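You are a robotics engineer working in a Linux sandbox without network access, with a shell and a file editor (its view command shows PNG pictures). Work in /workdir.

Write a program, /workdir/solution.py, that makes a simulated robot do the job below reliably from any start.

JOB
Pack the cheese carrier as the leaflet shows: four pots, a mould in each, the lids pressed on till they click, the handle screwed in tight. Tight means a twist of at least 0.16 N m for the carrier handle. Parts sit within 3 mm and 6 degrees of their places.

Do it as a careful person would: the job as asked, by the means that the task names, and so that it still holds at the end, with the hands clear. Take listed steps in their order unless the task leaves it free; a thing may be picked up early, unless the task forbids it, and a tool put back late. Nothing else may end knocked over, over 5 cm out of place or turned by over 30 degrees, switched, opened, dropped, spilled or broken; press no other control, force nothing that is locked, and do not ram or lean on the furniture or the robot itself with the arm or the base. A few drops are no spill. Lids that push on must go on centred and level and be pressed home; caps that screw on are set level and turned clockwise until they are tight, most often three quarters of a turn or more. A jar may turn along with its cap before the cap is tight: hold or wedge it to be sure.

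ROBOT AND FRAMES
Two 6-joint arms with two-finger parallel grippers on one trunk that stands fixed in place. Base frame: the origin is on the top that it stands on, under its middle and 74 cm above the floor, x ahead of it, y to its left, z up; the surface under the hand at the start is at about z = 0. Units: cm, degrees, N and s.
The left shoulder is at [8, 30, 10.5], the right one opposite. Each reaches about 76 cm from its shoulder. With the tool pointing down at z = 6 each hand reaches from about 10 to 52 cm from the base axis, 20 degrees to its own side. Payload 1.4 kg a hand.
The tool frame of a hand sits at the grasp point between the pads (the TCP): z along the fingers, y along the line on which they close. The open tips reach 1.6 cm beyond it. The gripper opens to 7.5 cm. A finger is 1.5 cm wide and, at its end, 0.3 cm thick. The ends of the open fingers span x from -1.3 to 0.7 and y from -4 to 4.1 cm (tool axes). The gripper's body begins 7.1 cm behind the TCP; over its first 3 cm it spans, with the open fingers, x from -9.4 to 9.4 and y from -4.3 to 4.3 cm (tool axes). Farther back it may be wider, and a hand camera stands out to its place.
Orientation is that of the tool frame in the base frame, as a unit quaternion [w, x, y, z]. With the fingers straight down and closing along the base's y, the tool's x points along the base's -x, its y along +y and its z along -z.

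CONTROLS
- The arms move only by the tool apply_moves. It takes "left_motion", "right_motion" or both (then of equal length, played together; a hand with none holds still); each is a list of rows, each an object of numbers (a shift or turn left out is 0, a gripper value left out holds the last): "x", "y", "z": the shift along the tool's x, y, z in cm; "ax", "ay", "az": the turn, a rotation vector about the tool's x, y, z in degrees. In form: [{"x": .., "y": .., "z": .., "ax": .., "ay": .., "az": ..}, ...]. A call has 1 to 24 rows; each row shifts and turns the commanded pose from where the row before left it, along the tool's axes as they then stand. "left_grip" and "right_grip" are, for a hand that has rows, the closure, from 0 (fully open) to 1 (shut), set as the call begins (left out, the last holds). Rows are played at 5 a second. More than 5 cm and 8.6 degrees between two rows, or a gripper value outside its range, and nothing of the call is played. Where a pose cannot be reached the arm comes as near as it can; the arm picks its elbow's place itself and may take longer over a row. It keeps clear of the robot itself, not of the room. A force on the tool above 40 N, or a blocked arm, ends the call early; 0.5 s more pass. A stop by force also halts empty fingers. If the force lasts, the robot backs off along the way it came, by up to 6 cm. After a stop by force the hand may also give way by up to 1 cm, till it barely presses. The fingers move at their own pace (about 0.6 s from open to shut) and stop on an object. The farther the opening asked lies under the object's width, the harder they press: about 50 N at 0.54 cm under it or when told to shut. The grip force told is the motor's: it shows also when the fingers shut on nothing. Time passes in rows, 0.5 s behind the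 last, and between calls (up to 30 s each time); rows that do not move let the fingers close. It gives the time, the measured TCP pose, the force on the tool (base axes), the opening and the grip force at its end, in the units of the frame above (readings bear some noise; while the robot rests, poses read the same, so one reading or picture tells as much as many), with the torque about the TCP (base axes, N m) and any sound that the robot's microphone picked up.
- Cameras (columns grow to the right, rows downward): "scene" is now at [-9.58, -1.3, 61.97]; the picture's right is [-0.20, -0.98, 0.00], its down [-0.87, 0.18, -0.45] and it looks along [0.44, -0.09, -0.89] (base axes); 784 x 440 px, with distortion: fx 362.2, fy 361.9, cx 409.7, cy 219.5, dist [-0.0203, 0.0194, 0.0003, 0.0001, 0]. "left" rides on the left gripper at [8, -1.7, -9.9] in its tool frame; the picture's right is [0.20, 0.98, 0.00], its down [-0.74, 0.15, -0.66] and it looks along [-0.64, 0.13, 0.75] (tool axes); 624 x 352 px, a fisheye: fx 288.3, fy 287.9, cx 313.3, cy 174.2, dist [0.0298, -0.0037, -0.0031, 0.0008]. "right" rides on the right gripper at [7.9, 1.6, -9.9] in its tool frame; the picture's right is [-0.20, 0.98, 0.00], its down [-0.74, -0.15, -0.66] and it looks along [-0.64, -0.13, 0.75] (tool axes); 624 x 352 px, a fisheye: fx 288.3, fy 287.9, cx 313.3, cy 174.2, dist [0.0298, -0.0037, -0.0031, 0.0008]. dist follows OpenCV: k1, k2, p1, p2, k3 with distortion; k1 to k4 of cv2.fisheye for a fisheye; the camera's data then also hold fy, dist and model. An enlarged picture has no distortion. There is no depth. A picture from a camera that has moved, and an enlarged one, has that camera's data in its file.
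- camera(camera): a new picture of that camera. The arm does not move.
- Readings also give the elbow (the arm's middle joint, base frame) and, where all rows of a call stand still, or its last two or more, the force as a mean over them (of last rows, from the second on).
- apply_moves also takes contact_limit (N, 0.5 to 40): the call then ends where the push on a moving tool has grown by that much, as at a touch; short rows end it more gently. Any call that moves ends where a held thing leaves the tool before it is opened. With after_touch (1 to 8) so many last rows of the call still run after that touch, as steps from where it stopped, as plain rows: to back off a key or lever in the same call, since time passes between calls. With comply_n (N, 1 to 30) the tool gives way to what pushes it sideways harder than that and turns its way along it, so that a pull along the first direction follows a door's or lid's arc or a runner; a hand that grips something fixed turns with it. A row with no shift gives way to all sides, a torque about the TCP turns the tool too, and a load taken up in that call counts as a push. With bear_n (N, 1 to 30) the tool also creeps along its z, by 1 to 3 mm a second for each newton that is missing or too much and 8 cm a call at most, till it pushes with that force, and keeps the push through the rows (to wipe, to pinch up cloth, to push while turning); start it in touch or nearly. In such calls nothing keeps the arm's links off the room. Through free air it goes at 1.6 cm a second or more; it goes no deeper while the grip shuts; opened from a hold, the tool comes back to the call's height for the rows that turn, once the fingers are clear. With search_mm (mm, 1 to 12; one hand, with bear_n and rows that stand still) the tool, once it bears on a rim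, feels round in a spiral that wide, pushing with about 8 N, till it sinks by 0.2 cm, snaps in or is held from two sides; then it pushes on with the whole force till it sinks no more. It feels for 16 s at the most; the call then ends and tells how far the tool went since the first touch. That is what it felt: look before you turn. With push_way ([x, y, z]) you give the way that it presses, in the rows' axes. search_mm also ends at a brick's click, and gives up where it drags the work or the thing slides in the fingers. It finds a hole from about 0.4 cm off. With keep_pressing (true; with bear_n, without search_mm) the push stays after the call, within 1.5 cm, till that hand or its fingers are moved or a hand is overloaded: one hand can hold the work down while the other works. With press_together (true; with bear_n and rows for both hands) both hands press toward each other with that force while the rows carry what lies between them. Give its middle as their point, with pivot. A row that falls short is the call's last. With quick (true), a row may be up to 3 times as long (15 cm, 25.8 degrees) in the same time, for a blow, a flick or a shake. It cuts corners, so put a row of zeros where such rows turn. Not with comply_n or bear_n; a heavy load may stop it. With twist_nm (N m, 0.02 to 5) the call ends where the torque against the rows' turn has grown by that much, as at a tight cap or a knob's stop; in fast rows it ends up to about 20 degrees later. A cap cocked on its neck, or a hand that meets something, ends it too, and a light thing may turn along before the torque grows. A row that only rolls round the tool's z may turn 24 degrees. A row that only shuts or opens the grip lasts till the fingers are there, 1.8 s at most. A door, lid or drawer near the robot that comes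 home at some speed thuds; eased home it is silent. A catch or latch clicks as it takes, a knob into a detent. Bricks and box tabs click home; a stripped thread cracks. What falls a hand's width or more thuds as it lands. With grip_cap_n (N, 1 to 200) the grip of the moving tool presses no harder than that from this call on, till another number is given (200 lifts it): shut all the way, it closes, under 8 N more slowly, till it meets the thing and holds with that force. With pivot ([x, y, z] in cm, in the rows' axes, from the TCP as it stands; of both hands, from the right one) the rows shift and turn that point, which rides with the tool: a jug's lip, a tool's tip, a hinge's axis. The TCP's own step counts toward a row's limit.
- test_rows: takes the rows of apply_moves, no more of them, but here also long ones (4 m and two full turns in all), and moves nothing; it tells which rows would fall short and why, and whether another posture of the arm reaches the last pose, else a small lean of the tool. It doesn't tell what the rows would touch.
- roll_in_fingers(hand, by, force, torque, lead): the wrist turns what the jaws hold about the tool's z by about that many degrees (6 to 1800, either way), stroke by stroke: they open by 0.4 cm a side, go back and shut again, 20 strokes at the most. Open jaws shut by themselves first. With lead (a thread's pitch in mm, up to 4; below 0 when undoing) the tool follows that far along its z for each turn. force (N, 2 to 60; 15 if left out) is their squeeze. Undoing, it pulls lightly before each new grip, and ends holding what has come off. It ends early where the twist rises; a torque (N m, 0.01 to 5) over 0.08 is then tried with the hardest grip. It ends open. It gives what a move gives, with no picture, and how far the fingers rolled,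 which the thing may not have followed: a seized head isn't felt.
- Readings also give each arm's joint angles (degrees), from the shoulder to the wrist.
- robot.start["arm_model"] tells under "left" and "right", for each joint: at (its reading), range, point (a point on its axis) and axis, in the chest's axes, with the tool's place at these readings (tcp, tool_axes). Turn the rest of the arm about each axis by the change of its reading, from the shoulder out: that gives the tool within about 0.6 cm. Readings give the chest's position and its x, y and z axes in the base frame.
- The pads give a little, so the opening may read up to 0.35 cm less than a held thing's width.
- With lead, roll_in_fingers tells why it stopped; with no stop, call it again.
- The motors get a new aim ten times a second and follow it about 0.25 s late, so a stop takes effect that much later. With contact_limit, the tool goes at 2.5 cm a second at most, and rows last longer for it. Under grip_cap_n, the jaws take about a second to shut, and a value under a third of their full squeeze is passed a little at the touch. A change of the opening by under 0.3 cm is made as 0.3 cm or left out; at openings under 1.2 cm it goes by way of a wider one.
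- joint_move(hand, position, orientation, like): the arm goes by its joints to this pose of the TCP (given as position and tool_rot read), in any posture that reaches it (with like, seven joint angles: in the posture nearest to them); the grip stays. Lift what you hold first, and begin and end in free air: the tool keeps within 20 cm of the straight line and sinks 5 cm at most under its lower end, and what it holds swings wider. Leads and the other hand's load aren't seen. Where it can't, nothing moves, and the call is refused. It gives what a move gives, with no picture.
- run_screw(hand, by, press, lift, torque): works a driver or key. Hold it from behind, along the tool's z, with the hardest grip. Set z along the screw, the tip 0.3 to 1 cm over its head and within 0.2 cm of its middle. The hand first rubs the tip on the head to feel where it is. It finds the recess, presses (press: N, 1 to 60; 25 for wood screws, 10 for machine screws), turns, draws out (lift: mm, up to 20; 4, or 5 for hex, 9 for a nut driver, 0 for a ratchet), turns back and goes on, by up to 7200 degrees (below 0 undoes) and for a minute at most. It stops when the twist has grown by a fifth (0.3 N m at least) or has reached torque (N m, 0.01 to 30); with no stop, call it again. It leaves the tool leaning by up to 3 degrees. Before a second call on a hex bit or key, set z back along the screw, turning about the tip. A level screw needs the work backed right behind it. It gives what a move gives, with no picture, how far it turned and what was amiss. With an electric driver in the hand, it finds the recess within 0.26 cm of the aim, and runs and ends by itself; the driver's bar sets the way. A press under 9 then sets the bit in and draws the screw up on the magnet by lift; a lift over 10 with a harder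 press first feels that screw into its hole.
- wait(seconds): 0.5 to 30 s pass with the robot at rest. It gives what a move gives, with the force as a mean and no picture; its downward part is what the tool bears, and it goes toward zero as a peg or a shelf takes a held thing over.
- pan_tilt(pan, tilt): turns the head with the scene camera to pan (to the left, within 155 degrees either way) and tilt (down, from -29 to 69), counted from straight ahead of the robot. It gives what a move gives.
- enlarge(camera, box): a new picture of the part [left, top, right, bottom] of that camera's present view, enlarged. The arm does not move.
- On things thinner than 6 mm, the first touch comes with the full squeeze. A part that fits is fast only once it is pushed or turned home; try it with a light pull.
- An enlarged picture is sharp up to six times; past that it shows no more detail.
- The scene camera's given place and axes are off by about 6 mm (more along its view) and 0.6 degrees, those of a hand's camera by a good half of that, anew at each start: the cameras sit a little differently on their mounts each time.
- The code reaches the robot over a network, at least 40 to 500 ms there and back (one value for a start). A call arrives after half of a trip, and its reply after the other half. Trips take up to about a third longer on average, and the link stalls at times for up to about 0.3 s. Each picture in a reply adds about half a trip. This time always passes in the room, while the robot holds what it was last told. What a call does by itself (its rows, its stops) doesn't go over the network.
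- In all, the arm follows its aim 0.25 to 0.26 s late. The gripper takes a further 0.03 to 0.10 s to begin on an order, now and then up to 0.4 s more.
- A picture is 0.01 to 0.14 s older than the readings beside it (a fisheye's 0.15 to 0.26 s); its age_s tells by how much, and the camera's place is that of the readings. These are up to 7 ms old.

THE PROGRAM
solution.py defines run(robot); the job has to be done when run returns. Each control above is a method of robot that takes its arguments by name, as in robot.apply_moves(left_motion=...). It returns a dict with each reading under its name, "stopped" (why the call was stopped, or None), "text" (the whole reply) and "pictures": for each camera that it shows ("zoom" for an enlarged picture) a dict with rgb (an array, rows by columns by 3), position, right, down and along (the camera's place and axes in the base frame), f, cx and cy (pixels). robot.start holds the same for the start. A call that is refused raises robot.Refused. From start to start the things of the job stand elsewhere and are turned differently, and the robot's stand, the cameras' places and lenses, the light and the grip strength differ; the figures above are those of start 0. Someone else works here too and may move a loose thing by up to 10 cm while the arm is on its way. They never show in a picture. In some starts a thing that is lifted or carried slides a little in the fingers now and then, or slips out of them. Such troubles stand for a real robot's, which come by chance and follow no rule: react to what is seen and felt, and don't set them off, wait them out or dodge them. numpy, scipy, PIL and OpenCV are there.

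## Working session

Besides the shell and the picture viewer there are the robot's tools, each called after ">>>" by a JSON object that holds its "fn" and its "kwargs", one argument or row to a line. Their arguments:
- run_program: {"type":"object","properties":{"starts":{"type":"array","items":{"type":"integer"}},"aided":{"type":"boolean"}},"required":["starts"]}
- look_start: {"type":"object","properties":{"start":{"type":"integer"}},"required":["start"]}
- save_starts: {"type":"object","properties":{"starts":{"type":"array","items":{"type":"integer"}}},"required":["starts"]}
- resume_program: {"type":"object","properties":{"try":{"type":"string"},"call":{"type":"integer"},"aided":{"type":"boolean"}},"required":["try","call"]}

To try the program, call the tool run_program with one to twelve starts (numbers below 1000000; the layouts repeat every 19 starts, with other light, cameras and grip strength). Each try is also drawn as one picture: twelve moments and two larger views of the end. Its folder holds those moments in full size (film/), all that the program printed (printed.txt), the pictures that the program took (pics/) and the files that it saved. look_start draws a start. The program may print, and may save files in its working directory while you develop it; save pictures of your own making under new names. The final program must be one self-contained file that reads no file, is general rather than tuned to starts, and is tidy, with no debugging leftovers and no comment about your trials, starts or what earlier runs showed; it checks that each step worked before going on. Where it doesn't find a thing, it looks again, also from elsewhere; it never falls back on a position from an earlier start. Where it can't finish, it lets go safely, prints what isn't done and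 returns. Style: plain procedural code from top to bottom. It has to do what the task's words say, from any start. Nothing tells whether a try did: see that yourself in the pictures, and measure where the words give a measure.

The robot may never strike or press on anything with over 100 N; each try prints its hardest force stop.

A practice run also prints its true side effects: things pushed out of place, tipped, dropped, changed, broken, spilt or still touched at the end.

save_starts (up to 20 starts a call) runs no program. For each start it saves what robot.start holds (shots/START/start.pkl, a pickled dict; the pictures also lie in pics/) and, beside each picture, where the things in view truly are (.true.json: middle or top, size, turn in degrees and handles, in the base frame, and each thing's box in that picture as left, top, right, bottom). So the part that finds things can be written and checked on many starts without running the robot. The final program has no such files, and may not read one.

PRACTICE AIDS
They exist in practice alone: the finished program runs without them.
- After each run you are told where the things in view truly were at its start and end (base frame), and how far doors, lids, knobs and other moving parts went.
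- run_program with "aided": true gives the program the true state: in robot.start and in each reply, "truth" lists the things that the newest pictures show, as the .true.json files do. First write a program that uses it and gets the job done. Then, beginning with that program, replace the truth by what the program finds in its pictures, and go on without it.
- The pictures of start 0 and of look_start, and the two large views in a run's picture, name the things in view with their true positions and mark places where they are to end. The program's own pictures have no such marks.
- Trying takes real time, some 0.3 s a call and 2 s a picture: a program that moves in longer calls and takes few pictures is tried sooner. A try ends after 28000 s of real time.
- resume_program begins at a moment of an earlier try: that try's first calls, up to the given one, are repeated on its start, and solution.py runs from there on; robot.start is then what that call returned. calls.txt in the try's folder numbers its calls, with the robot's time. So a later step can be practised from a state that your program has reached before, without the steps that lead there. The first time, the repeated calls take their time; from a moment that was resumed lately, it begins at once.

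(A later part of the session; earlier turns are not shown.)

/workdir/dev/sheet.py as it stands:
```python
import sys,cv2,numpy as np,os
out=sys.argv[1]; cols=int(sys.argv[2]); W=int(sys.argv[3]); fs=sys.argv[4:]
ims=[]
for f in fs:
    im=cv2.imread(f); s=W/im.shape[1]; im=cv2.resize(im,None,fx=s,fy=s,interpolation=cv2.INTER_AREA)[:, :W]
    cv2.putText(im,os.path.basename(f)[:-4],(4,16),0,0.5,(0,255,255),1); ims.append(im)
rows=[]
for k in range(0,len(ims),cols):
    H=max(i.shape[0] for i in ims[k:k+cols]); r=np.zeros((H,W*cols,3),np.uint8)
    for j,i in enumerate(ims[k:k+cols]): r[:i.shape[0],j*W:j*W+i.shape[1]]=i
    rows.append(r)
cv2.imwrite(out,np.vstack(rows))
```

>>> {"fn": "run_program", "kwargs": {
  "starts": [312,313,314,315,316,317,318,330,338,340,342,346],
  "aided": false
}}

```text
start 312: the program ran to its end; ended at 841 s after 441 calls; force stops 0; side effects: none; picture: runs/021_start312/film.png
truly, at the start (base frame, cm): cheese carrier middle [32.3, 4.0, 1.9], turned -90.0 degrees; cheese pot middle [39.1, 44.1, 3.1], turned -90.0 degrees; cheese mould middle [39.8, -10.9, 3.2], turned -90.0 degrees; cheese pot middle [39.1, 35.7, 3.1], turned -90.0 degrees; cheese mould middle [39.8, -19.3, 3.2], turned -90.0 degrees; cheese pot middle [39.1, 27.3, 3.1], turned -90.0 degrees; cheese mould middle [39.8, -27.7, 3.2], turned -90.0 degrees; cheese pot middle [39.1, 18.9, 3.1], turned -90.0 degrees; cheese mould middle [39.8, -36.1, 3.2], turned -90.0 degrees; cheese lid middle [31.3, -10.9, 1.7], turned -90.0 degrees; cheese lid middle [31.3, -19.3, 1.7], turned -90.0 degrees; cheese lid middle [31.3, -27.7, 1.7], turned -90.0 degrees; cheese lid middle [31.3, -36.1, 1.7], turned -90.0 degrees; carrier handle middle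 [22.5, -37.2, 2.1], turned 173.0 degrees; steel tray middle [39.1, 31.5, 0.7], turned -90.0 degrees; steel tray middle [31.8, -23.5, 0.7], turned -90.0 degrees
truly, at the end (base frame, cm): cheese carrier middle [32.3, 4.0, 1.9], turned -90.0 degrees; cheese pot middle [27.9, 8.5, 3.9], turned -156.0 degrees; cheese mould middle [36.9, 8.4, 5.2], turned -68.0 degrees; cheese pot middle [28.0, -0.3, 3.9], turned -155.0 degrees; cheese mould middle [28.0, 8.5, 5.2], turned -48.0 degrees; cheese pot middle [36.8, 8.4, 3.9], turned -117.0 degrees; cheese mould middle [36.8, -0.2, 5.2], turned -50.0 degrees; cheese pot middle [36.8, -0.3, 3.9], turned -116.0 degrees; cheese mould middle [28.0, -0.3, 5.2], turned -27.0 degrees; cheese lid middle [36.9, 8.4, 8.5], turned -75.0 degrees; cheese lid middle [28.0, 8.5, 8.5], turned -54.0 degrees; cheese lid middle [36.8, -0.2, 8.5], turned -51.0 degrees; cheese lid middle [28.0, -0.3, 8.5], turned -55.0 degrees; carrier handle middle [32.3, 4.0, 8.3], turned -108.0 degrees; steel tray middle [31.8, -23.5, 0.7], turned -90.0 degrees; steel tray middle [39.1, 31.5, 0.7], turned -90.0 degrees
Trouble: the handle is no longer where it was seen
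Trouble: the handle slipped out of the fingers
Trouble: the handle slipped out of the fingers
The carrier is packed.

start 313: the program ran to its end; ended at 677 s after 397 calls; force stops 0; side effects: none; picture: runs/021_start313/film.png
truly, at the start (base frame, cm): cheese carrier middle [32.3, 4.0, 1.9], turned -90.0 degrees; cheese pot middle [39.1, 44.1, 3.1], turned -90.0 degrees; cheese mould middle [39.8, -10.9, 3.2], turned -90.0 degrees; cheese pot middle [39.1, 35.7, 3.1], turned -90.0 degrees; cheese mould middle [39.8, -19.3, 3.2], turned -90.0 degrees; cheese pot middle [39.1, 27.3, 3.1], turned -90.0 degrees; cheese mould middle [39.8, -27.7, 3.2], turned -90.0 degrees; cheese pot middle [39.1, 18.9, 3.1], turned -90.0 degrees; cheese mould middle [39.8, -36.1, 3.2], turned -90.0 degrees; cheese lid middle [31.3, -10.9, 1.7], turned -90.0 degrees; cheese lid middle [31.3, -19.3, 1.7], turned -90.0 degrees; cheese lid middle [31.3, -27.7, 1.7], turned -90.0 degrees; cheese lid middle [31.3, -36.1, 1.7], turned -90.0 degrees; carrier handle middle [22.1, -34.4, 2.1], turned -85.0 degrees; steel tray middle [39.1, 31.5, 0.7], turned -90.0 degrees; steel tray middle [31.8, -23.5, 0.7], turned -90.0 degrees
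truly, at the end (base frame, cm): cheese carrier middle [32.3, 4.0, 1.9], turned -90.0 degrees; cheese pot middle [27.9, 8.5, 3.9], turned -159.0 degrees; cheese mould middle [36.7, 8.5, 5.2], turned -71.0 degrees; cheese pot middle [36.7, 8.5, 3.9], turned -139.0 degrees; cheese mould middle [28.0, 8.6, 5.2], turned -48.0 degrees; cheese pot middle [28.0, -0.3, 3.9], turned -140.0 degrees; cheese mould middle [36.8, -0.3, 5.2], turned -49.0 degrees; cheese pot middle [36.8, -0.3, 3.9], turned -117.0 degrees; cheese mould middle [28.0, -0.2, 5.2], turned -26.0 degrees; cheese lid middle [36.7, 8.5, 8.5], turned -77.0 degrees; cheese lid middle [28.0, 8.6, 8.5], turned -53.0 degrees; cheese lid middle [36.8, -0.3, 8.5], turned -53.0 degrees; cheese lid middle [28.0, -0.2, 8.5], turned -24.0 degrees; carrier handle middle [32.3, 4.0, 8.3], turned -77.0 degrees; steel tray middle [39.1, 31.5, 0.7], turned -90.0 degrees; steel tray middle [31.8, -23.9, 0.7], turned -90.0 degrees
The carrier is packed.

start 314: the program ran to its end; ended at 686 s after 452 calls; force stops 0; side effects: none; picture: runs/021_start314/film.png
truly, at the start (base frame, cm): cheese carrier middle [34.9, 4.7, 1.9], turned -91.0 degrees; cheese pot middle [37.1, 45.0, 3.1], turned -14.0 degrees; cheese mould middle [39.8, -10.9, 3.2], turned -90.0 degrees; cheese pot middle [39.1, 35.7, 3.1], turned -90.0 degrees; cheese mould middle [39.8, -19.3, 3.2], turned -90.0 degrees; cheese pot middle [39.1, 27.3, 3.1], turned -90.0 degrees; cheese mould middle [39.8, -27.7, 3.2], turned -90.0 degrees; cheese pot middle [39.1, 18.9, 3.1], turned -90.0 degrees; cheese mould middle [39.8, -36.1, 3.2], turned -90.0 degrees; cheese lid middle [31.3, -10.9, 1.7], turned -90.0 degrees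; cheese lid middle [31.3, -19.3, 1.7], turned -90.0 degrees; cheese lid middle [31.3, -27.7, 1.7], turned -90.0 degrees; cheese lid middle [31.3, -36.1, 1.7], turned -90.0 degrees; carrier handle middle [23.1, -33.4, 2.0], turned -108.0 degrees; steel tray middle [39.1, 31.5, 0.7], turned -90.0 degrees; steel tray middle [31.8, -23.5, 0.7], turned -90.0 degrees
truly, at the end (base frame, cm): cheese carrier middle [34.9, 4.7, 1.9], turned -91.0 degrees; cheese pot middle [30.6, 9.2, 3.9], turned -80.0 degrees; cheese mould middle [39.4, 9.0, 5.2], turned -72.0 degrees; cheese pot middle [30.5, 0.4, 3.9], turned -150.0 degrees; cheese mould middle [30.6, 9.2, 5.2], turned -51.0 degrees; cheese pot middle [39.4, 9.1, 3.9], turned -116.0 degrees; cheese mould middle [39.2, 0.2, 5.2], turned -60.0 degrees; cheese pot middle [39.2, 0.2, 3.9], turned -112.0 degrees; cheese mould middle [30.6, 0.4, 5.2], turned -31.0 degrees; cheese lid middle [39.4, 9.0, 8.5], turned -78.0 degrees; cheese lid middle [30.6, 9.2, 8.5], turned -56.0 degrees; cheese lid middle [39.2, 0.2, 8.5], turned -56.0 degrees; cheese lid middle [30.6, 0.4, 8.5], turned -29.0 degrees; carrier handle middle [34.9, 4.7, 8.3], turned -65.0 degrees; steel tray middle [39.1, 31.5, 0.7], turned -90.0 degrees; steel tray middle [31.8, -23.5, 0.7], turned -90.0 degrees
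Trouble: the handle slipped out of the fingers
Trouble: the handle slipped out of the fingers
The carrier is packed.

start 315: the program ran to its end; ended at 679 s after 433 calls; force stops 0; side effects: none; picture: runs/021_start315/film.png
truly, at the start (base frame, cm): cheese carrier middle [32.7, -5.9, 1.9], turned -91.0 degrees; cheese pot middle [37.8, 33.4, 3.1], turned 29.0 degrees; cheese mould middle [39.8, -20.9, 3.2], turned -90.0 degrees; cheese pot middle [39.1, 25.7, 3.1], turned -90.0 degrees; cheese mould middle [39.8, -29.3, 3.2], turned -90.0 degrees; cheese pot middle [39.1, 17.3, 3.1], turned -90.0 degrees; cheese mould middle [39.8, -37.7, 3.2], turned -90.0 degrees; cheese pot middle [39.1, 8.9, 3.1], turned -90.0 degrees; cheese mould middle [39.8, -46.1, 3.2], turned -90.0 degrees; cheese lid middle [31.3, -20.9, 1.7], turned -90.0 degrees; cheese lid middle [31.3, -29.3, 1.7], turned -90.0 degrees; cheese lid middle [31.3, -37.7, 1.7], turned -90.0 degrees; cheese lid middle [31.3, -46.1, 1.7], turned -90.0 degrees; carrier handle middle [9.8, -46.7, 1.5], turned -100.0 degrees; steel tray middle [39.1, 21.5, 0.7], turned -90.0 degrees; steel tray middle [31.8, -33.5, 0.7], turned -90.0 degrees
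truly, at the end (base frame, cm): cheese carrier middle [32.7, -5.9, 1.9], turned -91.0 degrees; cheese pot middle [28.4, -1.4, 3.9], turned -34.0 degrees; cheese mould middle [37.4, -1.6, 5.2], turned -64.0 degrees; cheese pot middle [37.3, -1.6, 3.9], turned -116.0 degrees; cheese mould middle [37.2, -10.5, 5.2], turned -104.0 degrees; cheese pot middle [28.2, -10.2, 3.9], turned -131.0 degrees; cheese mould middle [28.3, -1.4, 5.2], turned -25.0 degrees; cheese pot middle [37.1, -10.5, 3.9], turned -111.0 degrees; cheese mould middle [28.2, -10.3, 5.2], turned -21.0 degrees; cheese lid middle [37.4, -1.6, 8.5], turned -69.0 degrees; cheese lid middle [37.2, -10.5, 8.5], turned -59.0 degrees; cheese lid middle [28.3, -1.4, 8.5], turned -21.0 degrees; cheese lid middle [28.2, -10.3, 8.5], turned -16.0 degrees; carrier handle middle [32.7, -5.9, 8.3], turned 122.0 degrees; steel tray middle [31.8, -33.5, 0.7], turned -90.0 degrees; steel tray middle [39.1, 21.5, 0.7], turned -90.0 degrees
Trouble: the handle slipped out of the fingers
The carrier is packed.

start 316: the program ran to its end; ended at 835 s after 467 calls; force stops 0; side effects: none; picture: runs/021_start316/film.png
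truly, at the start (base frame, cm): cheese carrier middle [32.3, -6.0, 1.9], turned -90.0 degrees; cheese pot middle [39.1, 34.1, 3.1], turned -90.0 degrees; cheese mould middle [39.8, -20.9, 3.2], turned -90.0 degrees; cheese pot middle [39.1, 25.7, 3.1], turned -90.0 degrees; cheese mould middle [39.8, -29.3, 3.2], turned -90.0 degrees; cheese pot middle [39.1, 17.3, 3.1], turned -90.0 degrees; cheese mould middle [39.8, -37.7, 3.2], turned -90.0 degrees; cheese pot middle [39.1, 8.9, 3.1], turned -90.0 degrees; cheese mould middle [38.4, -46.1, 3.2], turned -95.0 degrees; cheese lid middle [31.3, -20.9, 1.7], turned -90.0 degrees; cheese lid middle [31.3, -29.3, 1.7], turned -90.0 degrees; cheese lid middle [31.3, -37.7, 1.7], turned -90.0 degrees; cheese lid middle [31.3, -46.1, 1.7], turned -90.0 degrees; carrier handle middle [13.6, -41.1, 1.5], turned -146.0 degrees; steel tray middle [39.1, 21.5, 0.7], turned -90.0 degrees; steel tray middle [31.8, -33.5, 0.7], turned -90.0 degrees
truly, at the end (base frame, cm): cheese carrier middle [32.3, -6.0, 1.9], turned -90.0 degrees; cheese pot middle [27.9, -1.5, 3.9], turned -152.0 degrees; cheese mould middle [36.8, -1.6, 5.2], turned -64.0 degrees; cheese pot middle [36.8, -1.6, 3.9], turned -128.0 degrees; cheese mould middle [36.9, -10.3, 5.2], turned -61.0 degrees; cheese pot middle [28.0, -10.3, 3.9], turned -131.0 degrees; cheese mould middle [27.9, -1.4, 5.2], turned -24.0 degrees; cheese pot middle [36.8, -10.4, 3.9], turned -111.0 degrees; cheese mould middle [28.0, -10.3, 5.2], turned -31.0 degrees; cheese lid middle [36.8, -1.6, 8.5], turned -69.0 degrees; cheese lid middle [36.9, -10.3, 8.5], turned -60.0 degrees; cheese lid middle [27.9, -1.4, 8.5], turned -22.0 degrees; cheese lid middle [28.0, -10.3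, 8.5], turned -20.0 degrees; carrier handle middle [32.3, -6.0, 8.3], turned -84.0 degrees; steel tray middle [31.8, -33.5, 0.7], turned -90.0 degrees; steel tray middle [39.1, 21.5, 0.7], turned -90.0 degrees
Trouble: the mould slipped out of the fingers
Trouble: the handle is no longer where it was seen
Trouble: the handle is no longer where it was seen
Trouble: the handle is no longer where it was seen
The carrier is packed.

start 317: the program ran to its end; ended at 675 s after 445 calls; force stops 0; side effects: none; picture: runs/021_start317/film.png
truly, at the start (base frame, cm): cheese carrier middle [32.3, 4.0, 1.9], turned -90.0 degrees; cheese pot middle [36.4, 47.8, 3.1], turned -89.0 degrees; cheese mould middle [39.8, -10.9, 3.2], turned -90.0 degrees; cheese pot middle [36.6, 39.4, 3.1], turned -89.0 degrees; cheese mould middle [39.8, -19.3, 3.2], turned -90.0 degrees; cheese pot middle [36.7, 31.0, 3.1], turned -89.0 degrees; cheese mould middle [39.8, -27.7, 3.2], turned -90.0 degrees; cheese pot middle [36.9, 22.6, 3.1], turned -89.0 degrees; cheese mould middle [39.8, -36.1, 3.2], turned -90.0 degrees; cheese lid middle [31.3, -10.9, 1.7], turned -90.0 degrees; cheese lid middle [31.3, -19.3, 1.7], turned -90.0 degrees; cheese lid middle [31.3, -27.7, 1.7], turned -90.0 degrees; cheese lid middle [31.3, -36.1, 1.7], turned -90.0 degrees; carrier handle middle [18.0, -26.7, 1.9], turned 179.0 degrees; steel tray middle [36.6, 35.2, 0.7], turned -89.0 degrees; steel tray middle [31.8, -23.5, 0.7], turned -90.0 degrees
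truly, at the end (base frame, cm): cheese carrier middle [32.3, 4.0, 1.9], turned -90.0 degrees; cheese pot middle [27.9, 8.5, 3.9], turned -21.0 degrees; cheese mould middle [36.8, 8.5, 5.2], turned -74.0 degrees; cheese pot middle [36.8, 8.4, 3.9], turned -143.0 degrees; cheese mould middle [27.9, 8.6, 5.2], turned -45.0 degrees; cheese pot middle [27.9, -0.4, 3.9], turned -146.0 degrees; cheese mould middle [36.9, -0.4, 5.2], turned -48.0 degrees; cheese pot middle [36.8, -0.4, 3.9], turned -120.0 degrees; cheese mould middle [28.0, -0.4, 5.2], turned -26.0 degrees; cheese lid middle [36.8, 8.5, 8.5], turned -77.0 degrees; cheese lid middle [27.9, 8.6, 8.5], turned -53.0 degrees; cheese lid middle [36.9, -0.4, 8.5], turned -52.0 degrees; cheese lid middle [28.0, -0.4, 8.5], turned -23.0 degrees; carrier handle middle [32.3, 4.0, 8.3], turned -105.0 degrees; steel tray middle [36.6, 35.2, 0.7], turned -89.0 degrees; steel tray middle [31.8, -23.5, 0.7], turned -90.0 degrees
Trouble: the pot slipped out of the fingers
Trouble: the handle slipped out of the fingers
The carrier is packed.

start 318: the program ran to its end; ended at 855 s after 499 calls; force stops 0; side effects: none; picture: runs/021_start318/film.png
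truly, at the start (base frame, cm): cheese carrier middle [34.0, 4.4, 1.9], turned -90.0 degrees; cheese pot middle [39.1, 44.1, 3.1], turned -90.0 degrees; cheese mould middle [39.8, -10.9, 3.2], turned -90.0 degrees; cheese pot middle [39.1, 35.7, 3.1], turned -90.0 degrees; cheese mould middle [39.8, -19.3, 3.2], turned -90.0 degrees; cheese pot middle [38.2, 26.3, 3.1], turned 103.0 degrees; cheese mould middle [39.8, -27.7, 3.2], turned -90.0 degrees; cheese pot middle [39.1, 18.9, 3.1], turned -90.0 degrees; cheese mould middle [39.8, -36.1, 3.2], turned -90.0 degrees; cheese lid middle [31.3, -10.9, 1.7], turned -90.0 degrees; cheese lid middle [31.3, -19.3, 1.7], turned -90.0 degrees; cheese lid middle [32.7, -28.3, 1.7], turned 174.0 degrees; cheese lid middle [31.3, -36.1, 1.7], turned -90.0 degrees; carrier handle middle [17.8, -25.4, 1.8], turned -122.0 degrees; steel tray middle [39.1, 31.5, 0.7], turned -90.0 degrees; steel tray middle [31.8, -23.5, 0.7], turned -90.0 degrees
truly, at the end (base frame, cm): cheese carrier middle [34.0, 4.4, 1.9], turned -90.0 degrees; cheese pot middle [29.7, 8.9, 3.9], turned -154.0 degrees; cheese mould middle [38.5, 8.9, 5.2], turned 107.0 degrees; cheese pot middle [29.6, 0.1, 3.9], turned -150.0 degrees; cheese mould middle [29.8, 8.9, 5.2], turned -48.0 degrees; cheese pot middle [38.4, 8.8, 3.9], turned 77.0 degrees; cheese mould middle [38.5, -0.1, 5.2], turned -51.0 degrees; cheese pot middle [38.4, 0.0, 3.9], turned -98.0 degrees; cheese mould middle [29.6, 0.2, 5.2], turned -28.0 degrees; cheese lid middle [38.5, 8.9, 8.5], turned -77.0 degrees; cheese lid middle [29.8, 8.9, 8.5], turned -55.0 degrees; cheese lid middle [38.5, -0.1, 8.5], turned -147.0 degrees; cheese lid middle [29.6, 0.2, 8.5], turned -25.0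 degrees; carrier handle middle [34.0, 4.4, 8.3], turned -69.0 degrees; steel tray middle [31.8, -23.5, 0.7], turned -90.0 degrees; steel tray middle [39.1, 31.5, 0.7], turned -90.0 degrees
Trouble: the mould slipped out of the fingers
The carrier is packed.

start 330: the program ran to its end; ended at 690 s after 406 calls; force stops 0; side effects: none; picture: runs/021_start330/film.png
truly, at the start (base frame, cm): cheese carrier middle [32.3, 4.0, 1.9], turned -90.0 degrees; cheese pot middle [39.1, 44.1, 3.1], turned -90.0 degrees; cheese mould middle [39.8, -10.9, 3.2], turned -90.0 degrees; cheese pot middle [39.1, 35.7, 3.1], turned -90.0 degrees; cheese mould middle [39.8, -19.3, 3.2], turned -90.0 degrees; cheese pot middle [37.8, 26.9, 3.1], turned -156.0 degrees; cheese mould middle [39.8, -27.7, 3.2], turned -90.0 degrees; cheese pot middle [39.1, 18.9, 3.1], turned -90.0 degrees; cheese mould middle [39.8, -36.1, 3.2], turned -90.0 degrees; cheese lid middle [31.3, -10.9, 1.7], turned -90.0 degrees; cheese lid middle [31.3, -19.3, 1.7], turned -90.0 degrees; cheese lid middle [31.3, -27.7, 1.7], turned -90.0 degrees; cheese lid middle [31.3, -36.1, 1.7], turned -90.0 degrees; carrier handle middle [23.7, -25.1, 2.1], turned -97.0 degrees; steel tray middle [39.1, 31.5, 0.7], turned -90.0 degrees; steel tray middle [31.8, -23.5, 0.7], turned -90.0 degrees
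truly, at the end (base frame, cm): cheese carrier middle [32.3, 4.0, 1.9], turned -90.0 degrees; cheese pot middle [28.0, 8.5, 3.9], turned -158.0 degrees; cheese mould middle [36.8, 8.4, 5.2], turned -113.0 degrees; cheese pot middle [27.9, -0.3, 3.9], turned -154.0 degrees; cheese mould middle [28.0, 8.5, 5.2], turned -48.0 degrees; cheese pot middle [36.7, 8.4, 3.9], turned 175.0 degrees; cheese mould middle [36.8, -0.3, 5.2], turned -53.0 degrees; cheese pot middle [36.8, -0.4, 3.9], turned -116.0 degrees; cheese mould middle [27.9, -0.2, 5.2], turned -28.0 degrees; cheese lid middle [36.8, 8.4, 8.5], turned -75.0 degrees; cheese lid middle [28.0, 8.5, 8.5], turned -54.0 degrees; cheese lid middle [36.8, -0.3, 8.5], turned -53.0 degrees; cheese lid middle [27.9, -0.2, 8.5], turned -26.0 degrees; carrier handle middle [32.3, 4.0, 8.3], turned -72.0 degrees; steel tray middle [31.8, -23.5, 0.7], turned -90.0 degrees; steel tray middle [39.1, 31.5, 0.7], turned -90.0 degrees
The carrier is packed.

start 338: the program ran to its end; ended at 598 s after 386 calls; force stops 0; side effects: none; picture: runs/021_start338/film.png
truly, at the start (base frame, cm): cheese carrier middle [32.5, 4.1, 1.9], turned -95.0 degrees; cheese pot middle [34.2, 48.0, 3.1], turned -84.0 degrees; cheese mould middle [39.8, -10.9, 3.2], turned -90.0 degrees; cheese pot middle [35.1, 39.7, 3.1], turned -84.0 degrees; cheese mould middle [39.8, -19.3, 3.2], turned -90.0 degrees; cheese pot middle [36.1, 31.3, 3.1], turned -84.0 degrees; cheese mould middle [39.8, -27.7, 3.2], turned -90.0 degrees; cheese pot middle [37.0, 23.0, 3.1], turned -84.0 degrees; cheese mould middle [39.8, -36.1, 3.2], turned -90.0 degrees; cheese lid middle [31.3, -10.9, 1.7], turned -90.0 degrees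; cheese lid middle [31.3, -19.3, 1.7], turned -90.0 degrees; cheese lid middle [31.3, -27.7, 1.7], turned -90.0 degrees; cheese lid middle [31.3, -36.1, 1.7], turned -90.0 degrees; carrier handle middle [18.2, -34.2, 1.9], turned 103.0 degrees; steel tray middle [35.6, 35.5, 0.7], turned -84.0 degrees; steel tray middle [31.8, -23.5, 0.7], turned -90.0 degrees
truly, at the end (base frame, cm): cheese carrier middle [32.5, 4.2, 1.9], turned -95.0 degrees; cheese pot middle [28.6, 9.0, 3.9], turned -160.0 degrees; cheese mould middle [37.4, 8.2, 5.2], turned -65.0 degrees; cheese pot middle [27.7, 0.2, 3.9], turned -155.0 degrees; cheese mould middle [28.6, 9.1, 5.2], turned -62.0 degrees; cheese pot middle [37.3, 8.1, 3.9], turned -119.0 degrees; cheese mould middle [36.6, -0.6, 5.2], turned -52.0 degrees; cheese pot middle [36.5, -0.6, 3.9], turned -119.0 degrees; cheese mould middle [27.8, 0.3, 5.2], turned -25.0 degrees; cheese lid middle [37.4, 8.2, 8.5], turned -77.0 degrees; cheese lid middle [28.6, 9.1, 8.5], turned -54.0 degrees; cheese lid middle [36.6, -0.6, 8.5], turned -51.0 degrees; cheese lid middle [27.8, 0.3, 8.5], turned -22.0 degrees; carrier handle middle [32.5, 4.2, 8.3], turned -94.0 degrees; steel tray middle [35.6, 35.5, 0.7], turned -84.0 degrees; steel tray middle [31.8, -23.5, 0.7], turned -90.0 degrees
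The carrier is packed.

start 340: the program ran to its end; ended at 633 s after 414 calls; force stops 0; side effects: none; picture: runs/021_start340/film.png
truly, at the start (base frame, cm): cheese carrier middle [32.9, 3.5, 1.9], turned -93.0 degrees; cheese pot middle [38.1, 45.1, 3.1], turned -68.0 degrees; cheese mould middle [39.8, -10.9, 3.2], turned -90.0 degrees; cheese pot middle [39.1, 35.7, 3.1], turned -90.0 degrees; cheese mould middle [39.8, -19.3, 3.2], turned -90.0 degrees; cheese pot middle [37.9, 27.7, 3.1], turned 21.0 degrees; cheese mould middle [39.8, -27.7, 3.2], turned -90.0 degrees; cheese pot middle [39.1, 18.9, 3.1], turned -90.0 degrees; cheese mould middle [40.6, -37.3, 3.2], turned 82.0 degrees; cheese lid middle [31.3, -10.9, 1.7], turned -90.0 degrees; cheese lid middle [31.3, -19.3, 1.7], turned -90.0 degrees; cheese lid middle [31.3, -27.7, 1.7], turned -90.0 degrees; cheese lid middle [31.3, -36.1, 1.7], turned -90.0 degrees; carrier handle middle [23.8, -33.4, 2.1], turned -75.0 degrees; steel tray middle [39.1, 31.5, 0.7], turned -90.0 degrees; steel tray middle [31.8, -23.5, 0.7], turned -90.0 degrees
truly, at the end (base frame, cm): cheese carrier middle [32.9, 3.5, 1.9], turned -93.0 degrees; cheese pot middle [28.8, 8.3, 3.9], turned -139.0 degrees; cheese mould middle [37.6, 7.7, 5.2], turned -70.0 degrees; cheese pot middle [28.3, -0.5, 3.9], turned -155.0 degrees; cheese mould middle [28.8, 8.4, 5.2], turned -46.0 degrees; cheese pot middle [37.6, 7.7, 3.9], turned -8.0 degrees; cheese mould middle [37.2, -1.0, 5.2], turned -52.0 degrees; cheese pot middle [37.1, -1.1, 3.9], turned -87.0 degrees; cheese mould middle [28.3, -0.4, 5.2], turned 146.0 degrees; cheese lid middle [37.6, 7.7, 8.5], turned -77.0 degrees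; cheese lid middle [28.8, 8.4, 8.5], turned -54.0 degrees; cheese lid middle [37.2, -1.0, 8.5], turned -54.0 degrees; cheese lid middle [28.3, -0.4, 8.5], turned -25.0 degrees; carrier handle middle [32.9, 3.5, 8.3], turned -76.0 degrees; steel tray middle [31.8, -23.5, 0.7], turned -90.0 degrees; steel tray middle [39.1, 31.5, 0.7], turned -90.0 degrees
The carrier is packed.

start 342: the program ran to its end; ended at 759 s after 396 calls; force stops 0; side effects: none; picture: runs/021_start342/film.png
truly, at the start (base frame, cm): cheese carrier middle [33.4, -6.1, 1.9], turned -95.0 degrees; cheese pot middle [38.1, 39.3, 3.1], turned -96.0 degrees; cheese mould middle [39.8, -20.9, 3.2], turned -90.0 degrees; cheese pot middle [37.4, 29.5, 3.1], turned -10.0 degrees; cheese mould middle [39.8, -29.3, 3.2], turned -90.0 degrees; cheese pot middle [36.5, 22.6, 3.1], turned -96.0 degrees; cheese mould middle [39.8, -37.7, 3.2], turned -90.0 degrees; cheese pot middle [35.7, 14.3, 3.1], turned -96.0 degrees; cheese mould middle [39.8, -46.1, 3.2], turned -90.0 degrees; cheese lid middle [31.3, -20.9, 1.7], turned -90.0 degrees; cheese lid middle [31.3, -29.3, 1.7], turned -90.0 degrees; cheese lid middle [31.3, -37.7, 1.7], turned -90.0 degrees; cheese lid middle [31.3, -46.0, 1.7], turned -90.0 degrees; carrier handle middle [24.8, -45.3, 2.0], turned 51.0 degrees; steel tray middle [36.9, 26.8, 0.7], turned -96.0 degrees; steel tray middle [31.8, -33.5, 0.7], turned -90.0 degrees
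truly, at the end (base frame, cm): cheese carrier middle [33.4, -6.1, 1.9], turned -95.0 degrees; cheese pot middle [29.5, -1.2, 3.9], turned -160.0 degrees; cheese mould middle [38.4, -2.0, 5.2], turned -64.0 degrees; cheese pot middle [38.3, -2.1, 3.9], turned -49.0 degrees; cheese mould middle [29.6, -1.2, 5.2], turned -38.0 degrees; cheese pot middle [28.6, -9.9, 3.9], turned -111.0 degrees; cheese mould middle [37.5, -11.0, 5.2], turned -50.0 degrees; cheese pot middle [37.4, -11.0, 3.9], turned -119.0 degrees; cheese mould middle [28.6, -9.9, 5.2], turned -26.0 degrees; cheese lid middle [38.4, -2.0, 8.5], turned -69.0 degrees; cheese lid middle [29.6, -1.2, 8.5], turned -44.0 degrees; cheese lid middle [37.5, -11.0, 8.5], turned -44.0 degrees; cheese lid middle [28.6, -9.9, 8.5], turned -20.0 degrees; carrier handle middle [33.4, -6.1, 8.3], turned -110.0 degrees; steel tray middle [31.8, -33.5, 0.7], turned -90.0 degrees; steel tray middle [36.9, 26.8, 0.7], turned -96.0 degrees
The carrier is packed.

start 346: the program ran to its end; ended at 746 s after 460 calls; force stops 0; side effects: none; picture: runs/021_start346/film.png
truly, at the start (base frame, cm): cheese carrier middle [32.3, -16.0, 1.9], turned -90.0 degrees; cheese pot middle [37.9, 25.1, 3.1], turned 147.0 degrees; cheese mould middle [39.8, -30.9, 3.2], turned -90.0 degrees; cheese pot middle [39.1, 15.7, 3.1], turned -90.0 degrees; cheese mould middle [39.8, -39.3, 3.2], turned -90.0 degrees; cheese pot middle [39.1, 7.3, 3.1], turned -90.0 degrees; cheese mould middle [39.8, -47.7, 3.2], turned -90.0 degrees; cheese pot middle [39.1, -1.1, 3.1], turned -90.0 degrees; cheese mould middle [39.8, -56.1, 3.2], turned -90.0 degrees; cheese lid middle [31.3, -30.9, 1.7], turned -90.0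 degrees; cheese lid middle [25.0, -39.5, 1.7], turned -12.0 degrees; cheese lid middle [31.3, -47.7, 1.7], turned -90.0 degrees; cheese lid middle [31.3, -56.1, 1.7], turned -90.0 degrees; carrier handle middle [10.5, -48.3, 1.5], turned -115.0 degrees; blue t-shirt middle [56.9, 21.6, 3.3], its own corners (two of the hem, then the upper outer ends) [[50.4, 21.4, 0.1], [55.8, 21.0, 0.1], [60.5, 11.8, 0.1], [51.6, 28.9, 0.1]], the middle of its top edge [63.6, 20.5, 0.2], 18% lying open; steel tray middle [39.1, 11.5, 0.7], turned -90.0 degrees
truly, at the end (base frame, cm): cheese carrier middle [32.3, -16.0, 1.9], turned -90.0 degrees; cheese pot middle [27.8, -11.7, 3.9], turned 91.0 degrees; cheese mould middle [36.8, -11.6, 5.2], turned -58.0 degrees; cheese pot middle [36.8, -11.7, 3.9], turned -124.0 degrees; cheese mould middle [36.8, -20.5, 5.2], turned -59.0 degrees; cheese pot middle [27.9, -20.3, 3.9], turned -121.0 degrees; cheese mould middle [27.8, -11.8, 5.2], turned -24.0 degrees; cheese pot middle [36.8, -20.4, 3.9], turned -106.0 degrees; cheese mould middle [27.9, -20.2, 5.2], turned -31.0 degrees; cheese lid middle [36.8, -11.6, 8.5], turned -58.0 degrees; cheese lid middle [36.8, -20.5, 8.5], turned 29.0 degrees; cheese lid middle [27.8, -11.8, 8.5], turned -17.0 degrees; cheese lid middle [27.9, -20.2, 8.5], turned -24.0 degrees; carrier handle middle [32.3, -16.0, 8.3], turned -105.0 degrees; steel tray middle [31.8, -43.5, 0.7], turned -90.0 degrees; steel tray middle [39.1, 11.5, 0.7], turned -90.0 degrees
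The carrier is packed.
```

```bash
cd /workdir/runs; for s in 312 314 315 316 317; do echo == $s; grep -E "Trouble|RIGHTING handle|PLAN handle|GONE" 021_start$s/log.txt | cut -c1-200; done; for s in 312 314 315 317; do echo == $s; grep -B4 "handle slipped" 021_start$s/log.txt | cut -c1-230; done
```

```text
== 312
    RIGHTING handle right [ 17.56 -36.33   2.29] [ 0.99 -0.15 -0.08] -8.76 -25 [ 39.94 -19.19   0.89] [0. 0. 1.] 17.69 [ 0.89  0.28 -0.35]
Trouble: the handle is no longer where it was seen
    RIGHTING handle right [ 17.24 -36.95   2.2 ] [ 1.   -0.05  0.01] -2.99 -25 [ 39.94 -19.19   0.89] [0. 0. 1.] 17.69 [ 0.86  0.27 -0.43]
Trouble: the handle slipped out of the fingers
    RIGHTING handle right [ 28.97 -28.94   1.99] [0.96 0.26 0.01] 15.22 -15 [ 39.94 -19.19   0.89] [0. 0. 1.] 17.69 [ 0.92  0.29 -0.27]
    PLAN handle 4 [ 40.48 -18.17   0.8 ] 15 18.96 102.79
Trouble: the handle slipped out of the fingers
    PLAN handle 4 [ 40.61 -18.3    0.88] 15 18.7 102.79
== 314
    RIGHTING handle right [ 17.75 -32.09   2.42] [ 0.98 -0.2  -0.01] -11.62 -20 [ 39.81 -19.94   1.08] [0. 0. 1.] 16.57 [ 0.9   0.27 -0.34]
Trouble: the handle slipped out of the fingers
    RIGHTING handle right [ 41.99 -20.66   2.46] [-0.    1.   -0.01] 90.12 10 [ 33.27 -25.     2.57] [-0.36  0.93  0.  ] -248.7 [-0.06  0.17 -0.98]
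    RIGHTING handle right [ 33.1  -24.78   2.43] [-0.37  0.93  0.  ] 111.57 -25 [ 39.81 -19.94   1.08] [0. 0. 1.] 16.57 [ 0.87  0.26 -0.43]
Trouble: the handle slipped out of the fingers
    RIGHTING handle right [ 33.38 -24.77   2.44] [-0.36  0.93  0.01] 111.29 -25 [ 39.81 -19.94   1.08] [0. 0. 1.] 16.57 [ 0.87  0.26 -0.43]
    PLAN handle 4 [ 40.81 -19.5    1.18] 25 16.78 97.88
== 315
    RIGHTING handle right [  8.58 -52.17   1.7 ] [0.16 0.99 0.02] 260.71 -10 [ 32.23 -15.7    2.29] [-0.18 -0.98  0.  ] 79.81 [-0.03 -0.16 -0.99]
Trouble: the handle slipped out of the fingers
    RIGHTING handle right [ 22.66 -46.84   2.09] [-0.76  0.63 -0.15] 320.23 -20 [ 33.81 -24.66   2.25] [-0.48 -0.88  0.  ] 61.62 [-0.23 -0.42 -0.88]
    RIGHTING handle right [ 33.6  -24.64   2.14] [-0.45 -0.89 -0.03] -116.5 -25 [ 39.88 -46.15   0.88] [0. 0. 1.] -25.49 [ 0.83 -0.4  -0.4 ]
    PLAN handle 4 [ 40.16 -46.23   0.85] 15 -25.42 97.34
== 316
Trouble: the mould slipped out of the fingers
    RIGHTING handle right [ 10.4  -42.45   1.48] [0.86 0.51 0.03] 30.94 -25 [ 38.73 -45.25   0.89] [0. 0. 1.] -24.99 [ 0.81 -0.38 -0.45]
Trouble: the handle is no longer where it was seen
    RIGHTING handle right [ 10.18 -42.4    1.5 ] [0.86 0.52 0.03] 31.06 -25 [ 38.73 -45.25   0.89] [0. 0. 1.] -24.99 [ 0.81 -0.38 -0.45]
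Trouble: the handle is no longer where it was seen
    RIGHTING handle right [ 10.23 -42.38   1.43] [0.86 0.51 0.04] 30.99 -25 [ 38.73 -45.25   0.89] [0. 0. 1.] -24.99 [ 0.81 -0.38 -0.46]
Trouble: the handle is no longer where it was seen
    RIGHTING handle right [ 10.2  -42.42   1.48] [0.86 0.52 0.03] 31.02 -25 [ 38.73 -45.25   0.89] [0. 0. 1.] -24.99 [ 0.81 -0.38 -0.45]
    PLAN handle 4 [ 39.52 -46.11   0.85] 15 -25.67 95.73
== 317
Trouble: the pot slipped out of the fingers
    RIGHTING handle right [ 12.47 -26.54   1.55] [ 1.   -0.01  0.08] -0.51 -25 [ 39.7  -19.07   0.79] [0. 0. 1.] 17.99 [ 0.83  0.27 -0.49]
Trouble: the handle slipped out of the fingers
    RIGHTING handle right [ 24.29 -23.5    1.83] [0.98 0.18 0.02] 10.57 -20 [ 39.7  -19.07   0.79] [0. 0. 1.] 17.99 [ 0.89  0.29 -0.36]
    PLAN handle 4 [ 39.98 -18.76   0.75] 15 18.31 97.78
== 312
#280 t=493.3 w=1379  right_motion=1 -> [26.67, -37.59, 3.15] F [1.6, -0.5, 5.5] T [-0.07, 0.02, 0.04] w 4.44 0.0  
    grasp error [-0.02  0.02  0.21] [ 8.31 -0.02  4.79]
#281 t=495.0 w=1384  right_motion=1 right_grip=1.0 grip_cap_n=35 -> [26.48, -37.69, 2.59] F [1.3, -0.7, 2.4] T [-0.02, 0.02, 0.02] w 2.82 31.2  
#282 t=498.7 w=1391  right_motion=18 -> [34.71, -25.74, 14.54] F [-1.7, -1.2, -0.8] T [-0.03, 0.05, 0.0] w 0.0 20.3 STOP stopped in row 11 (right hand): the held thing left the tool; the commanded pose is now the measured one 
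Trouble: the handle slipped out of the fingers
--
#312 t=550.9 w=1496  right_motion=1 -> [40.54, -18.28, 10.32] F [0.2, -0.6, -1.1] T [-0.03, 0.04, 0.02] w 4.5 0.0  
    grasp error [ 0.04  0.05 -0.08] [ 2.44 -0.03  9.14]
#313 t=552.8 w=1499  right_motion=1 right_grip=1.0 grip_cap_n=35 -> [40.55, -18.32, 10.33] F [-0.1, -0.8, 0.7] T [-0.02, 0.02, -0.04] w 2.86 31.2  
#314 t=554.8 w=1503  right_motion=19 -> [40.23, -17.7, 14.88] F [-0.8, 0.1, -1.4] T [0.01, 0.01, 0.05] w 0.0 0.0 STOP stopped in row 4 (right hand): the held thing left the tool; the commanded pose is now the measured one 
Trouble: the handle slipped out of the fingers
== 314
#265 t=354.0 w=1159  right_motion=1 -> [27.38, -34.08, 3.86] F [1.9, -0.3, 0.6] T [0.03, 0.01, 0.04] w 4.5 0.0  
    grasp error [ 0.04  0.04 -0.03] [ 8.82 -0.01  3.7 ]
#266 t=355.6 w=1162  right_motion=1 right_grip=1.0 grip_cap_n=35 -> [27.33, -34.1, 3.82] F [-0.7, 0.6, 0.3] T [-0.02, -0.01, 0.0] w 2.83 33.1  
#267 t=359.7 w=1174  right_motion=18 -> [40.48, -19.54, 11.78] F [0.9, -0.8, 1.8] T [-0.03, 0.05, 0.03] w 1.14 0.3 STOP stopped in row 18 (right hand): the held thing left the tool; the commanded pose is now the measured one 
Trouble: the handle slipped out of the fingers
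--
#295 t=401.9 w=1283  right_motion=1 -> [30.69, -16.18, 3.57] F [-0.4, 0.0, 1.0] T [0.0, -0.01, -0.01] w 4.5 0.0  
    grasp error [-0.01 -0.06 -0.11] [8.41 0.01 4.52]
#296 t=403.2 w=1286  right_motion=1 right_grip=1.0 grip_cap_n=35 -> [30.72, -16.17, 3.49] F [-0.2, 1.0, -0.7] T [-0.04, 0.0, -0.03] w 2.82 31.7  
#297 t=404.9 w=1290  right_motion=23 -> [31.05, -16.47, 8.8] F [-0.3, 0.3, 0.2] T [0.05, 0.01, 0.0] w 0.58 0.1 STOP stopped in row 4 (right hand): the held thing left the tool; the commanded pose is now the measured one 
Trouble: the handle slipped out of the fingers
== 315
#273 t=388.3 w=1243  right_motion=1 -> [10.14, -43.09, 2.4] F [0.3, 0.3, -0.2] T [0.0, 0.03, -0.02] w 4.51 0.0  
    grasp error [-0.01  0.06 -0.08] [-9.23  0.02 -0.87]
#274 t=390.2 w=1246  right_motion=1 right_grip=1.0 grip_cap_n=35 -> [10.21, -43.07, 2.34] F [-0.1, 0.7, 0.4] T [-0.01, 0.02, 0.0] w 2.87 30.4  
#275 t=393.3 w=1253  right_motion=24 -> [18.32, -36.2, 6.88] F [0.0, 0.3, -0.3] T [0.01, 0.0, 0.01] w 0.97 0.0 STOP stopped in row 12 (right hand): the held thing left the tool; the commanded pose is now the measured one 
Trouble: the handle slipped out of the fingers
== 317
#296 t=404.3 w=1200  right_motion=4 contact_limit=12 -> [22.18, -26.53, 2.86] F [0.0, -0.3, -0.4] T [-0.02, -0.03, 0.02] w 4.5 0.1  
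    grasp error [0.04 0.05 0.06] [ 8.1  -0.06  5.3 ]
#297 t=405.7 w=1203  right_motion=1 right_grip=1.0 grip_cap_n=35 -> [22.09, -26.55, 2.71] F [-0.8, 0.0, -0.1] T [0.03, -0.01, 0.04] w 2.86 33.6  
#298 t=408.3 w=1208  right_motion=17 -> [31.9, -22.32, 14.38] F [1.2, -0.4, -1.2] T [-0.03, 0.04, -0.03] w 0.52 0.0 STOP stopped in row 10 (right hand): the held thing left the tool; the commanded pose is now the measured one 
Trouble: the handle slipped out of the fingers
```

```bash
cd /workdir/runs; for s in 312 316; do grep -B5 "handle is no longer" 021_start$s/log.txt | cut -c1-200; done; for s in 021_start3*; do echo $s $(grep -c STROKE $s/log.txt) $(grep TIGHTEN $s/log.txt | cut -c1-140); done
```

```text
#268 t=473.3 w=1338  right_motion=16 right_grip=0.0 -> [21.44, -37.73, 11.05] F [-0.2, 0.3, 1.0] T [0.01, -0.03, -0.02] w 7.44 0.1  
    v269 loose_handle [ 17.56 -36.33   2.29] [ 0.99 -0.15 -0.08] fit 0.60/128; [ 36.98 -38.86   0.42] [-1.    0.08  0.02] fit 0.56/106; [ 26.16 -46.63   2.4 ] [ 0.04  1.   -0.  ] fit 0.29/134; [ 24.9 
    RIGHTING handle right [ 17.56 -36.33   2.29] [ 0.99 -0.15 -0.08] -8.76 -25 [ 39.94 -19.19   0.89] [0. 0. 1.] 17.69 [ 0.89  0.28 -0.35]
#270 t=477.3 w=1346  right_motion=8 right_grip=0.4 -> [26.96, -37.5, 5.39] F [-1.2, -0.6, 1.3] T [-0.01, 0.02, -0.01] w 4.44 0.0  
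    v271 sight [ 17.48 -37.28   0.47] [ 0.99 -0.07  0.1 ] fit 0.49/122
Trouble: the handle is no longer where it was seen
#311 t=498.0 w=1507  right_motion=10 right_grip=0.0 -> [15.19, -42.88, 11.35] F [-0.1, -0.5, 0.5] T [-0.01, 0.01, -0.01] w 7.45 0.0  
    v312 loose_handle [ 10.4  -42.45   1.48] [0.86 0.51 0.03] fit 0.89/116; [ 11.81 -30.42   2.76] [ 0.65 -0.76  0.02] fit 0.26/88; [ 21.37 -27.99   2.01] [-0.15 -0.99 -0.02] fit 0.26/107; [ 24.12 -44
    RIGHTING handle right [ 10.4  -42.45   1.48] [0.86 0.51 0.03] 30.94 -25 [ 38.73 -45.25   0.89] [0. 0. 1.] -24.99 [ 0.81 -0.38 -0.45]
#313 t=503.2 w=1520  right_motion=16 right_grip=0.4 -> [18.54, -37.79, 6.01] F [0.8, -1.2, 0.5] T [0.01, -0.01, -0.01] w 4.56 0.1  
    v314 sight [  9.5  -42.77   1.39] [ 0.85  0.52 -0.05] fit 0.42/124
Trouble: the handle is no longer where it was seen
--
#317 t=510.5 w=1534  right_motion=14 right_grip=0.0 -> [16.95, -41.62, 11.26] F [0.5, -0.3, 0.4] T [0.02, 0.04, -0.02] w 7.49 0.0  
    v318 loose_handle [ 10.18 -42.4    1.5 ] [0.86 0.52 0.03] fit 0.89/122; [ 11.77 -30.01   2.65] [ 0.62 -0.78  0.03] fit 0.17/83; [ 20.02 -28.86   1.87] [-0.04 -1.   -0.01] fit 0.25/119; [ 20.35 -47
    RIGHTING handle right [ 10.18 -42.4    1.5 ] [0.86 0.52 0.03] 31.06 -25 [ 38.73 -45.25   0.89] [0. 0. 1.] -24.99 [ 0.81 -0.38 -0.45]
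#319 t=515.5 w=1548  right_motion=15 right_grip=0.4 -> [18.53, -37.41, 6.14] F [-1.1, 0.0, 0.5] T [0.01, 0.04, 0.01] w 4.48 0.1  
    v320 sight [  8.87 -43.26  -0.48] [0.85 0.52 0.11] fit 0.43/124
Trouble: the handle is no longer where it was seen
--
#323 t=522.8 w=1563  right_motion=14 right_grip=0.0 -> [16.73, -41.96, 10.97] F [0.3, -0.9, -0.7] T [-0.01, -0.04, 0.03] w 7.49 0.1  
    v324 loose_handle [ 10.23 -42.38   1.43] [0.86 0.51 0.04] fit 0.88/119; [ 13.25 -29.19   2.03] [ 0.48 -0.88  0.02] fit 0.21/82; [ 20.39 -47.5    2.05] [-0.14  0.99 -0.03] fit 0.27/131; [ 21.57 -29
    RIGHTING handle right [ 10.23 -42.38   1.43] [0.86 0.51 0.04] 30.99 -25 [ 38.73 -45.25   0.89] [0. 0. 1.] -24.99 [ 0.81 -0.38 -0.46]
#325 t=527.7 w=1577  right_motion=15 right_grip=0.4 -> [18.68, -37.48, 6.28] F [0.2, 0.1, -0.1] T [0.02, 0.03, -0.02] w 4.48 0.1  
    v326 sight [  9.   -43.13  -0.37] [0.84 0.52 0.17] fit 0.48/128
Trouble: the handle is no longer where it was seen
021_start312 12 TIGHTEN [0. 0.08 0.17 0.16 0.2 0.21 0.16 0.21 0.42 0.52] 0.04
021_start313 11 TIGHTEN [0. 0.05 0.09 0.06 0.13 0.15 0.22 0.17 0.19 0.21 0.26 0.34 0.41] 0.03
021_start314 12 TIGHTEN [ 0. -0.06 0.04 0.11 0.09 0.08 0.15 0.15 0.18 0.14 0.21 0.27 0.3 ] 0.06
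021_start315 11 TIGHTEN [0. 0.14 0.15 0.11 0.13 0.14 0.16 0.14 0.2 0.2 0.27 0.25 0.22 0.26 0.32 0.39] 0.04
021_start316 11 TIGHTEN [0. 0.11 0.15 0.17 0.19 0.24 0.26 0.22 0.19 0.28 0.22 0.34 0.53] 0.05
021_start317 12 TIGHTEN [0. 0.09 0.19 0.09 0.19 0.23 0.21 0.18 0.22 0.36 0.37] 0.05
021_start318 12 TIGHTEN [0. 0.04 0.03 0.13 0.07 0.08 0.17 0.18 0.1 0.18 0.11 0.15 0.15 0.12 0.2 0.31] 0.06 TIGHTEN [0. 0.15 0.08 0.1 0.13 0.23 0.32 0.32] 0.06
021_start330 11 TIGHTEN [0. 0.12 0.12 0.14 0.25 0.18 0.16 0.13 0.19 0.27 0.26 0.28 0.25 0.18 0.19 0.24] 0.05
021_start338 12 TIGHTEN [0. 0.13 0.14 0.15 0.2 0.23 0.19 0.17 0.15 0.31 0.36] 0.03
021_start340 12 TIGHTEN [0. 0.06 0.12 0.16 0.15 0.2 0.22 0.19 0.39 0.43] 0.04
021_start342 11 TIGHTEN [0. 0.11 0.11 0.11 0.12 0.2 0.2 0.2 0.21 0.21 0.4 0.4 ] 0.04
021_start346 11 TIGHTEN [0. 0.08 0.1 0.15 0.19 0.21 0.18 0.23 0.31 0.26 0.22 0.34 0.35] 0.04
```

```bash
cd /workdir/runs; ls 021_start316/v3[123]*_sight.jpg; python ../dev/sheet.py /tmp/s.png 3 520 021_start316/v312_loose_handle.jpg 021_start316/v314_sight.jpg 021_start316/v326_sight.jpg 021_start316/v332_sight.jpg 021_start312/v269_loose_handle.jpg 021_start312/v271_sight.jpg; grep -h "v332 sight" 021_start316/log.txt
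```

```text
021_start316/v314_sight.jpg
021_start316/v320_sight.jpg
021_start316/v326_sight.jpg
021_start316/v332_sight.jpg
    v332 sight [  8.68 -43.25   1.57] [0.85 0.53 0.02] fit 0.75/130
```

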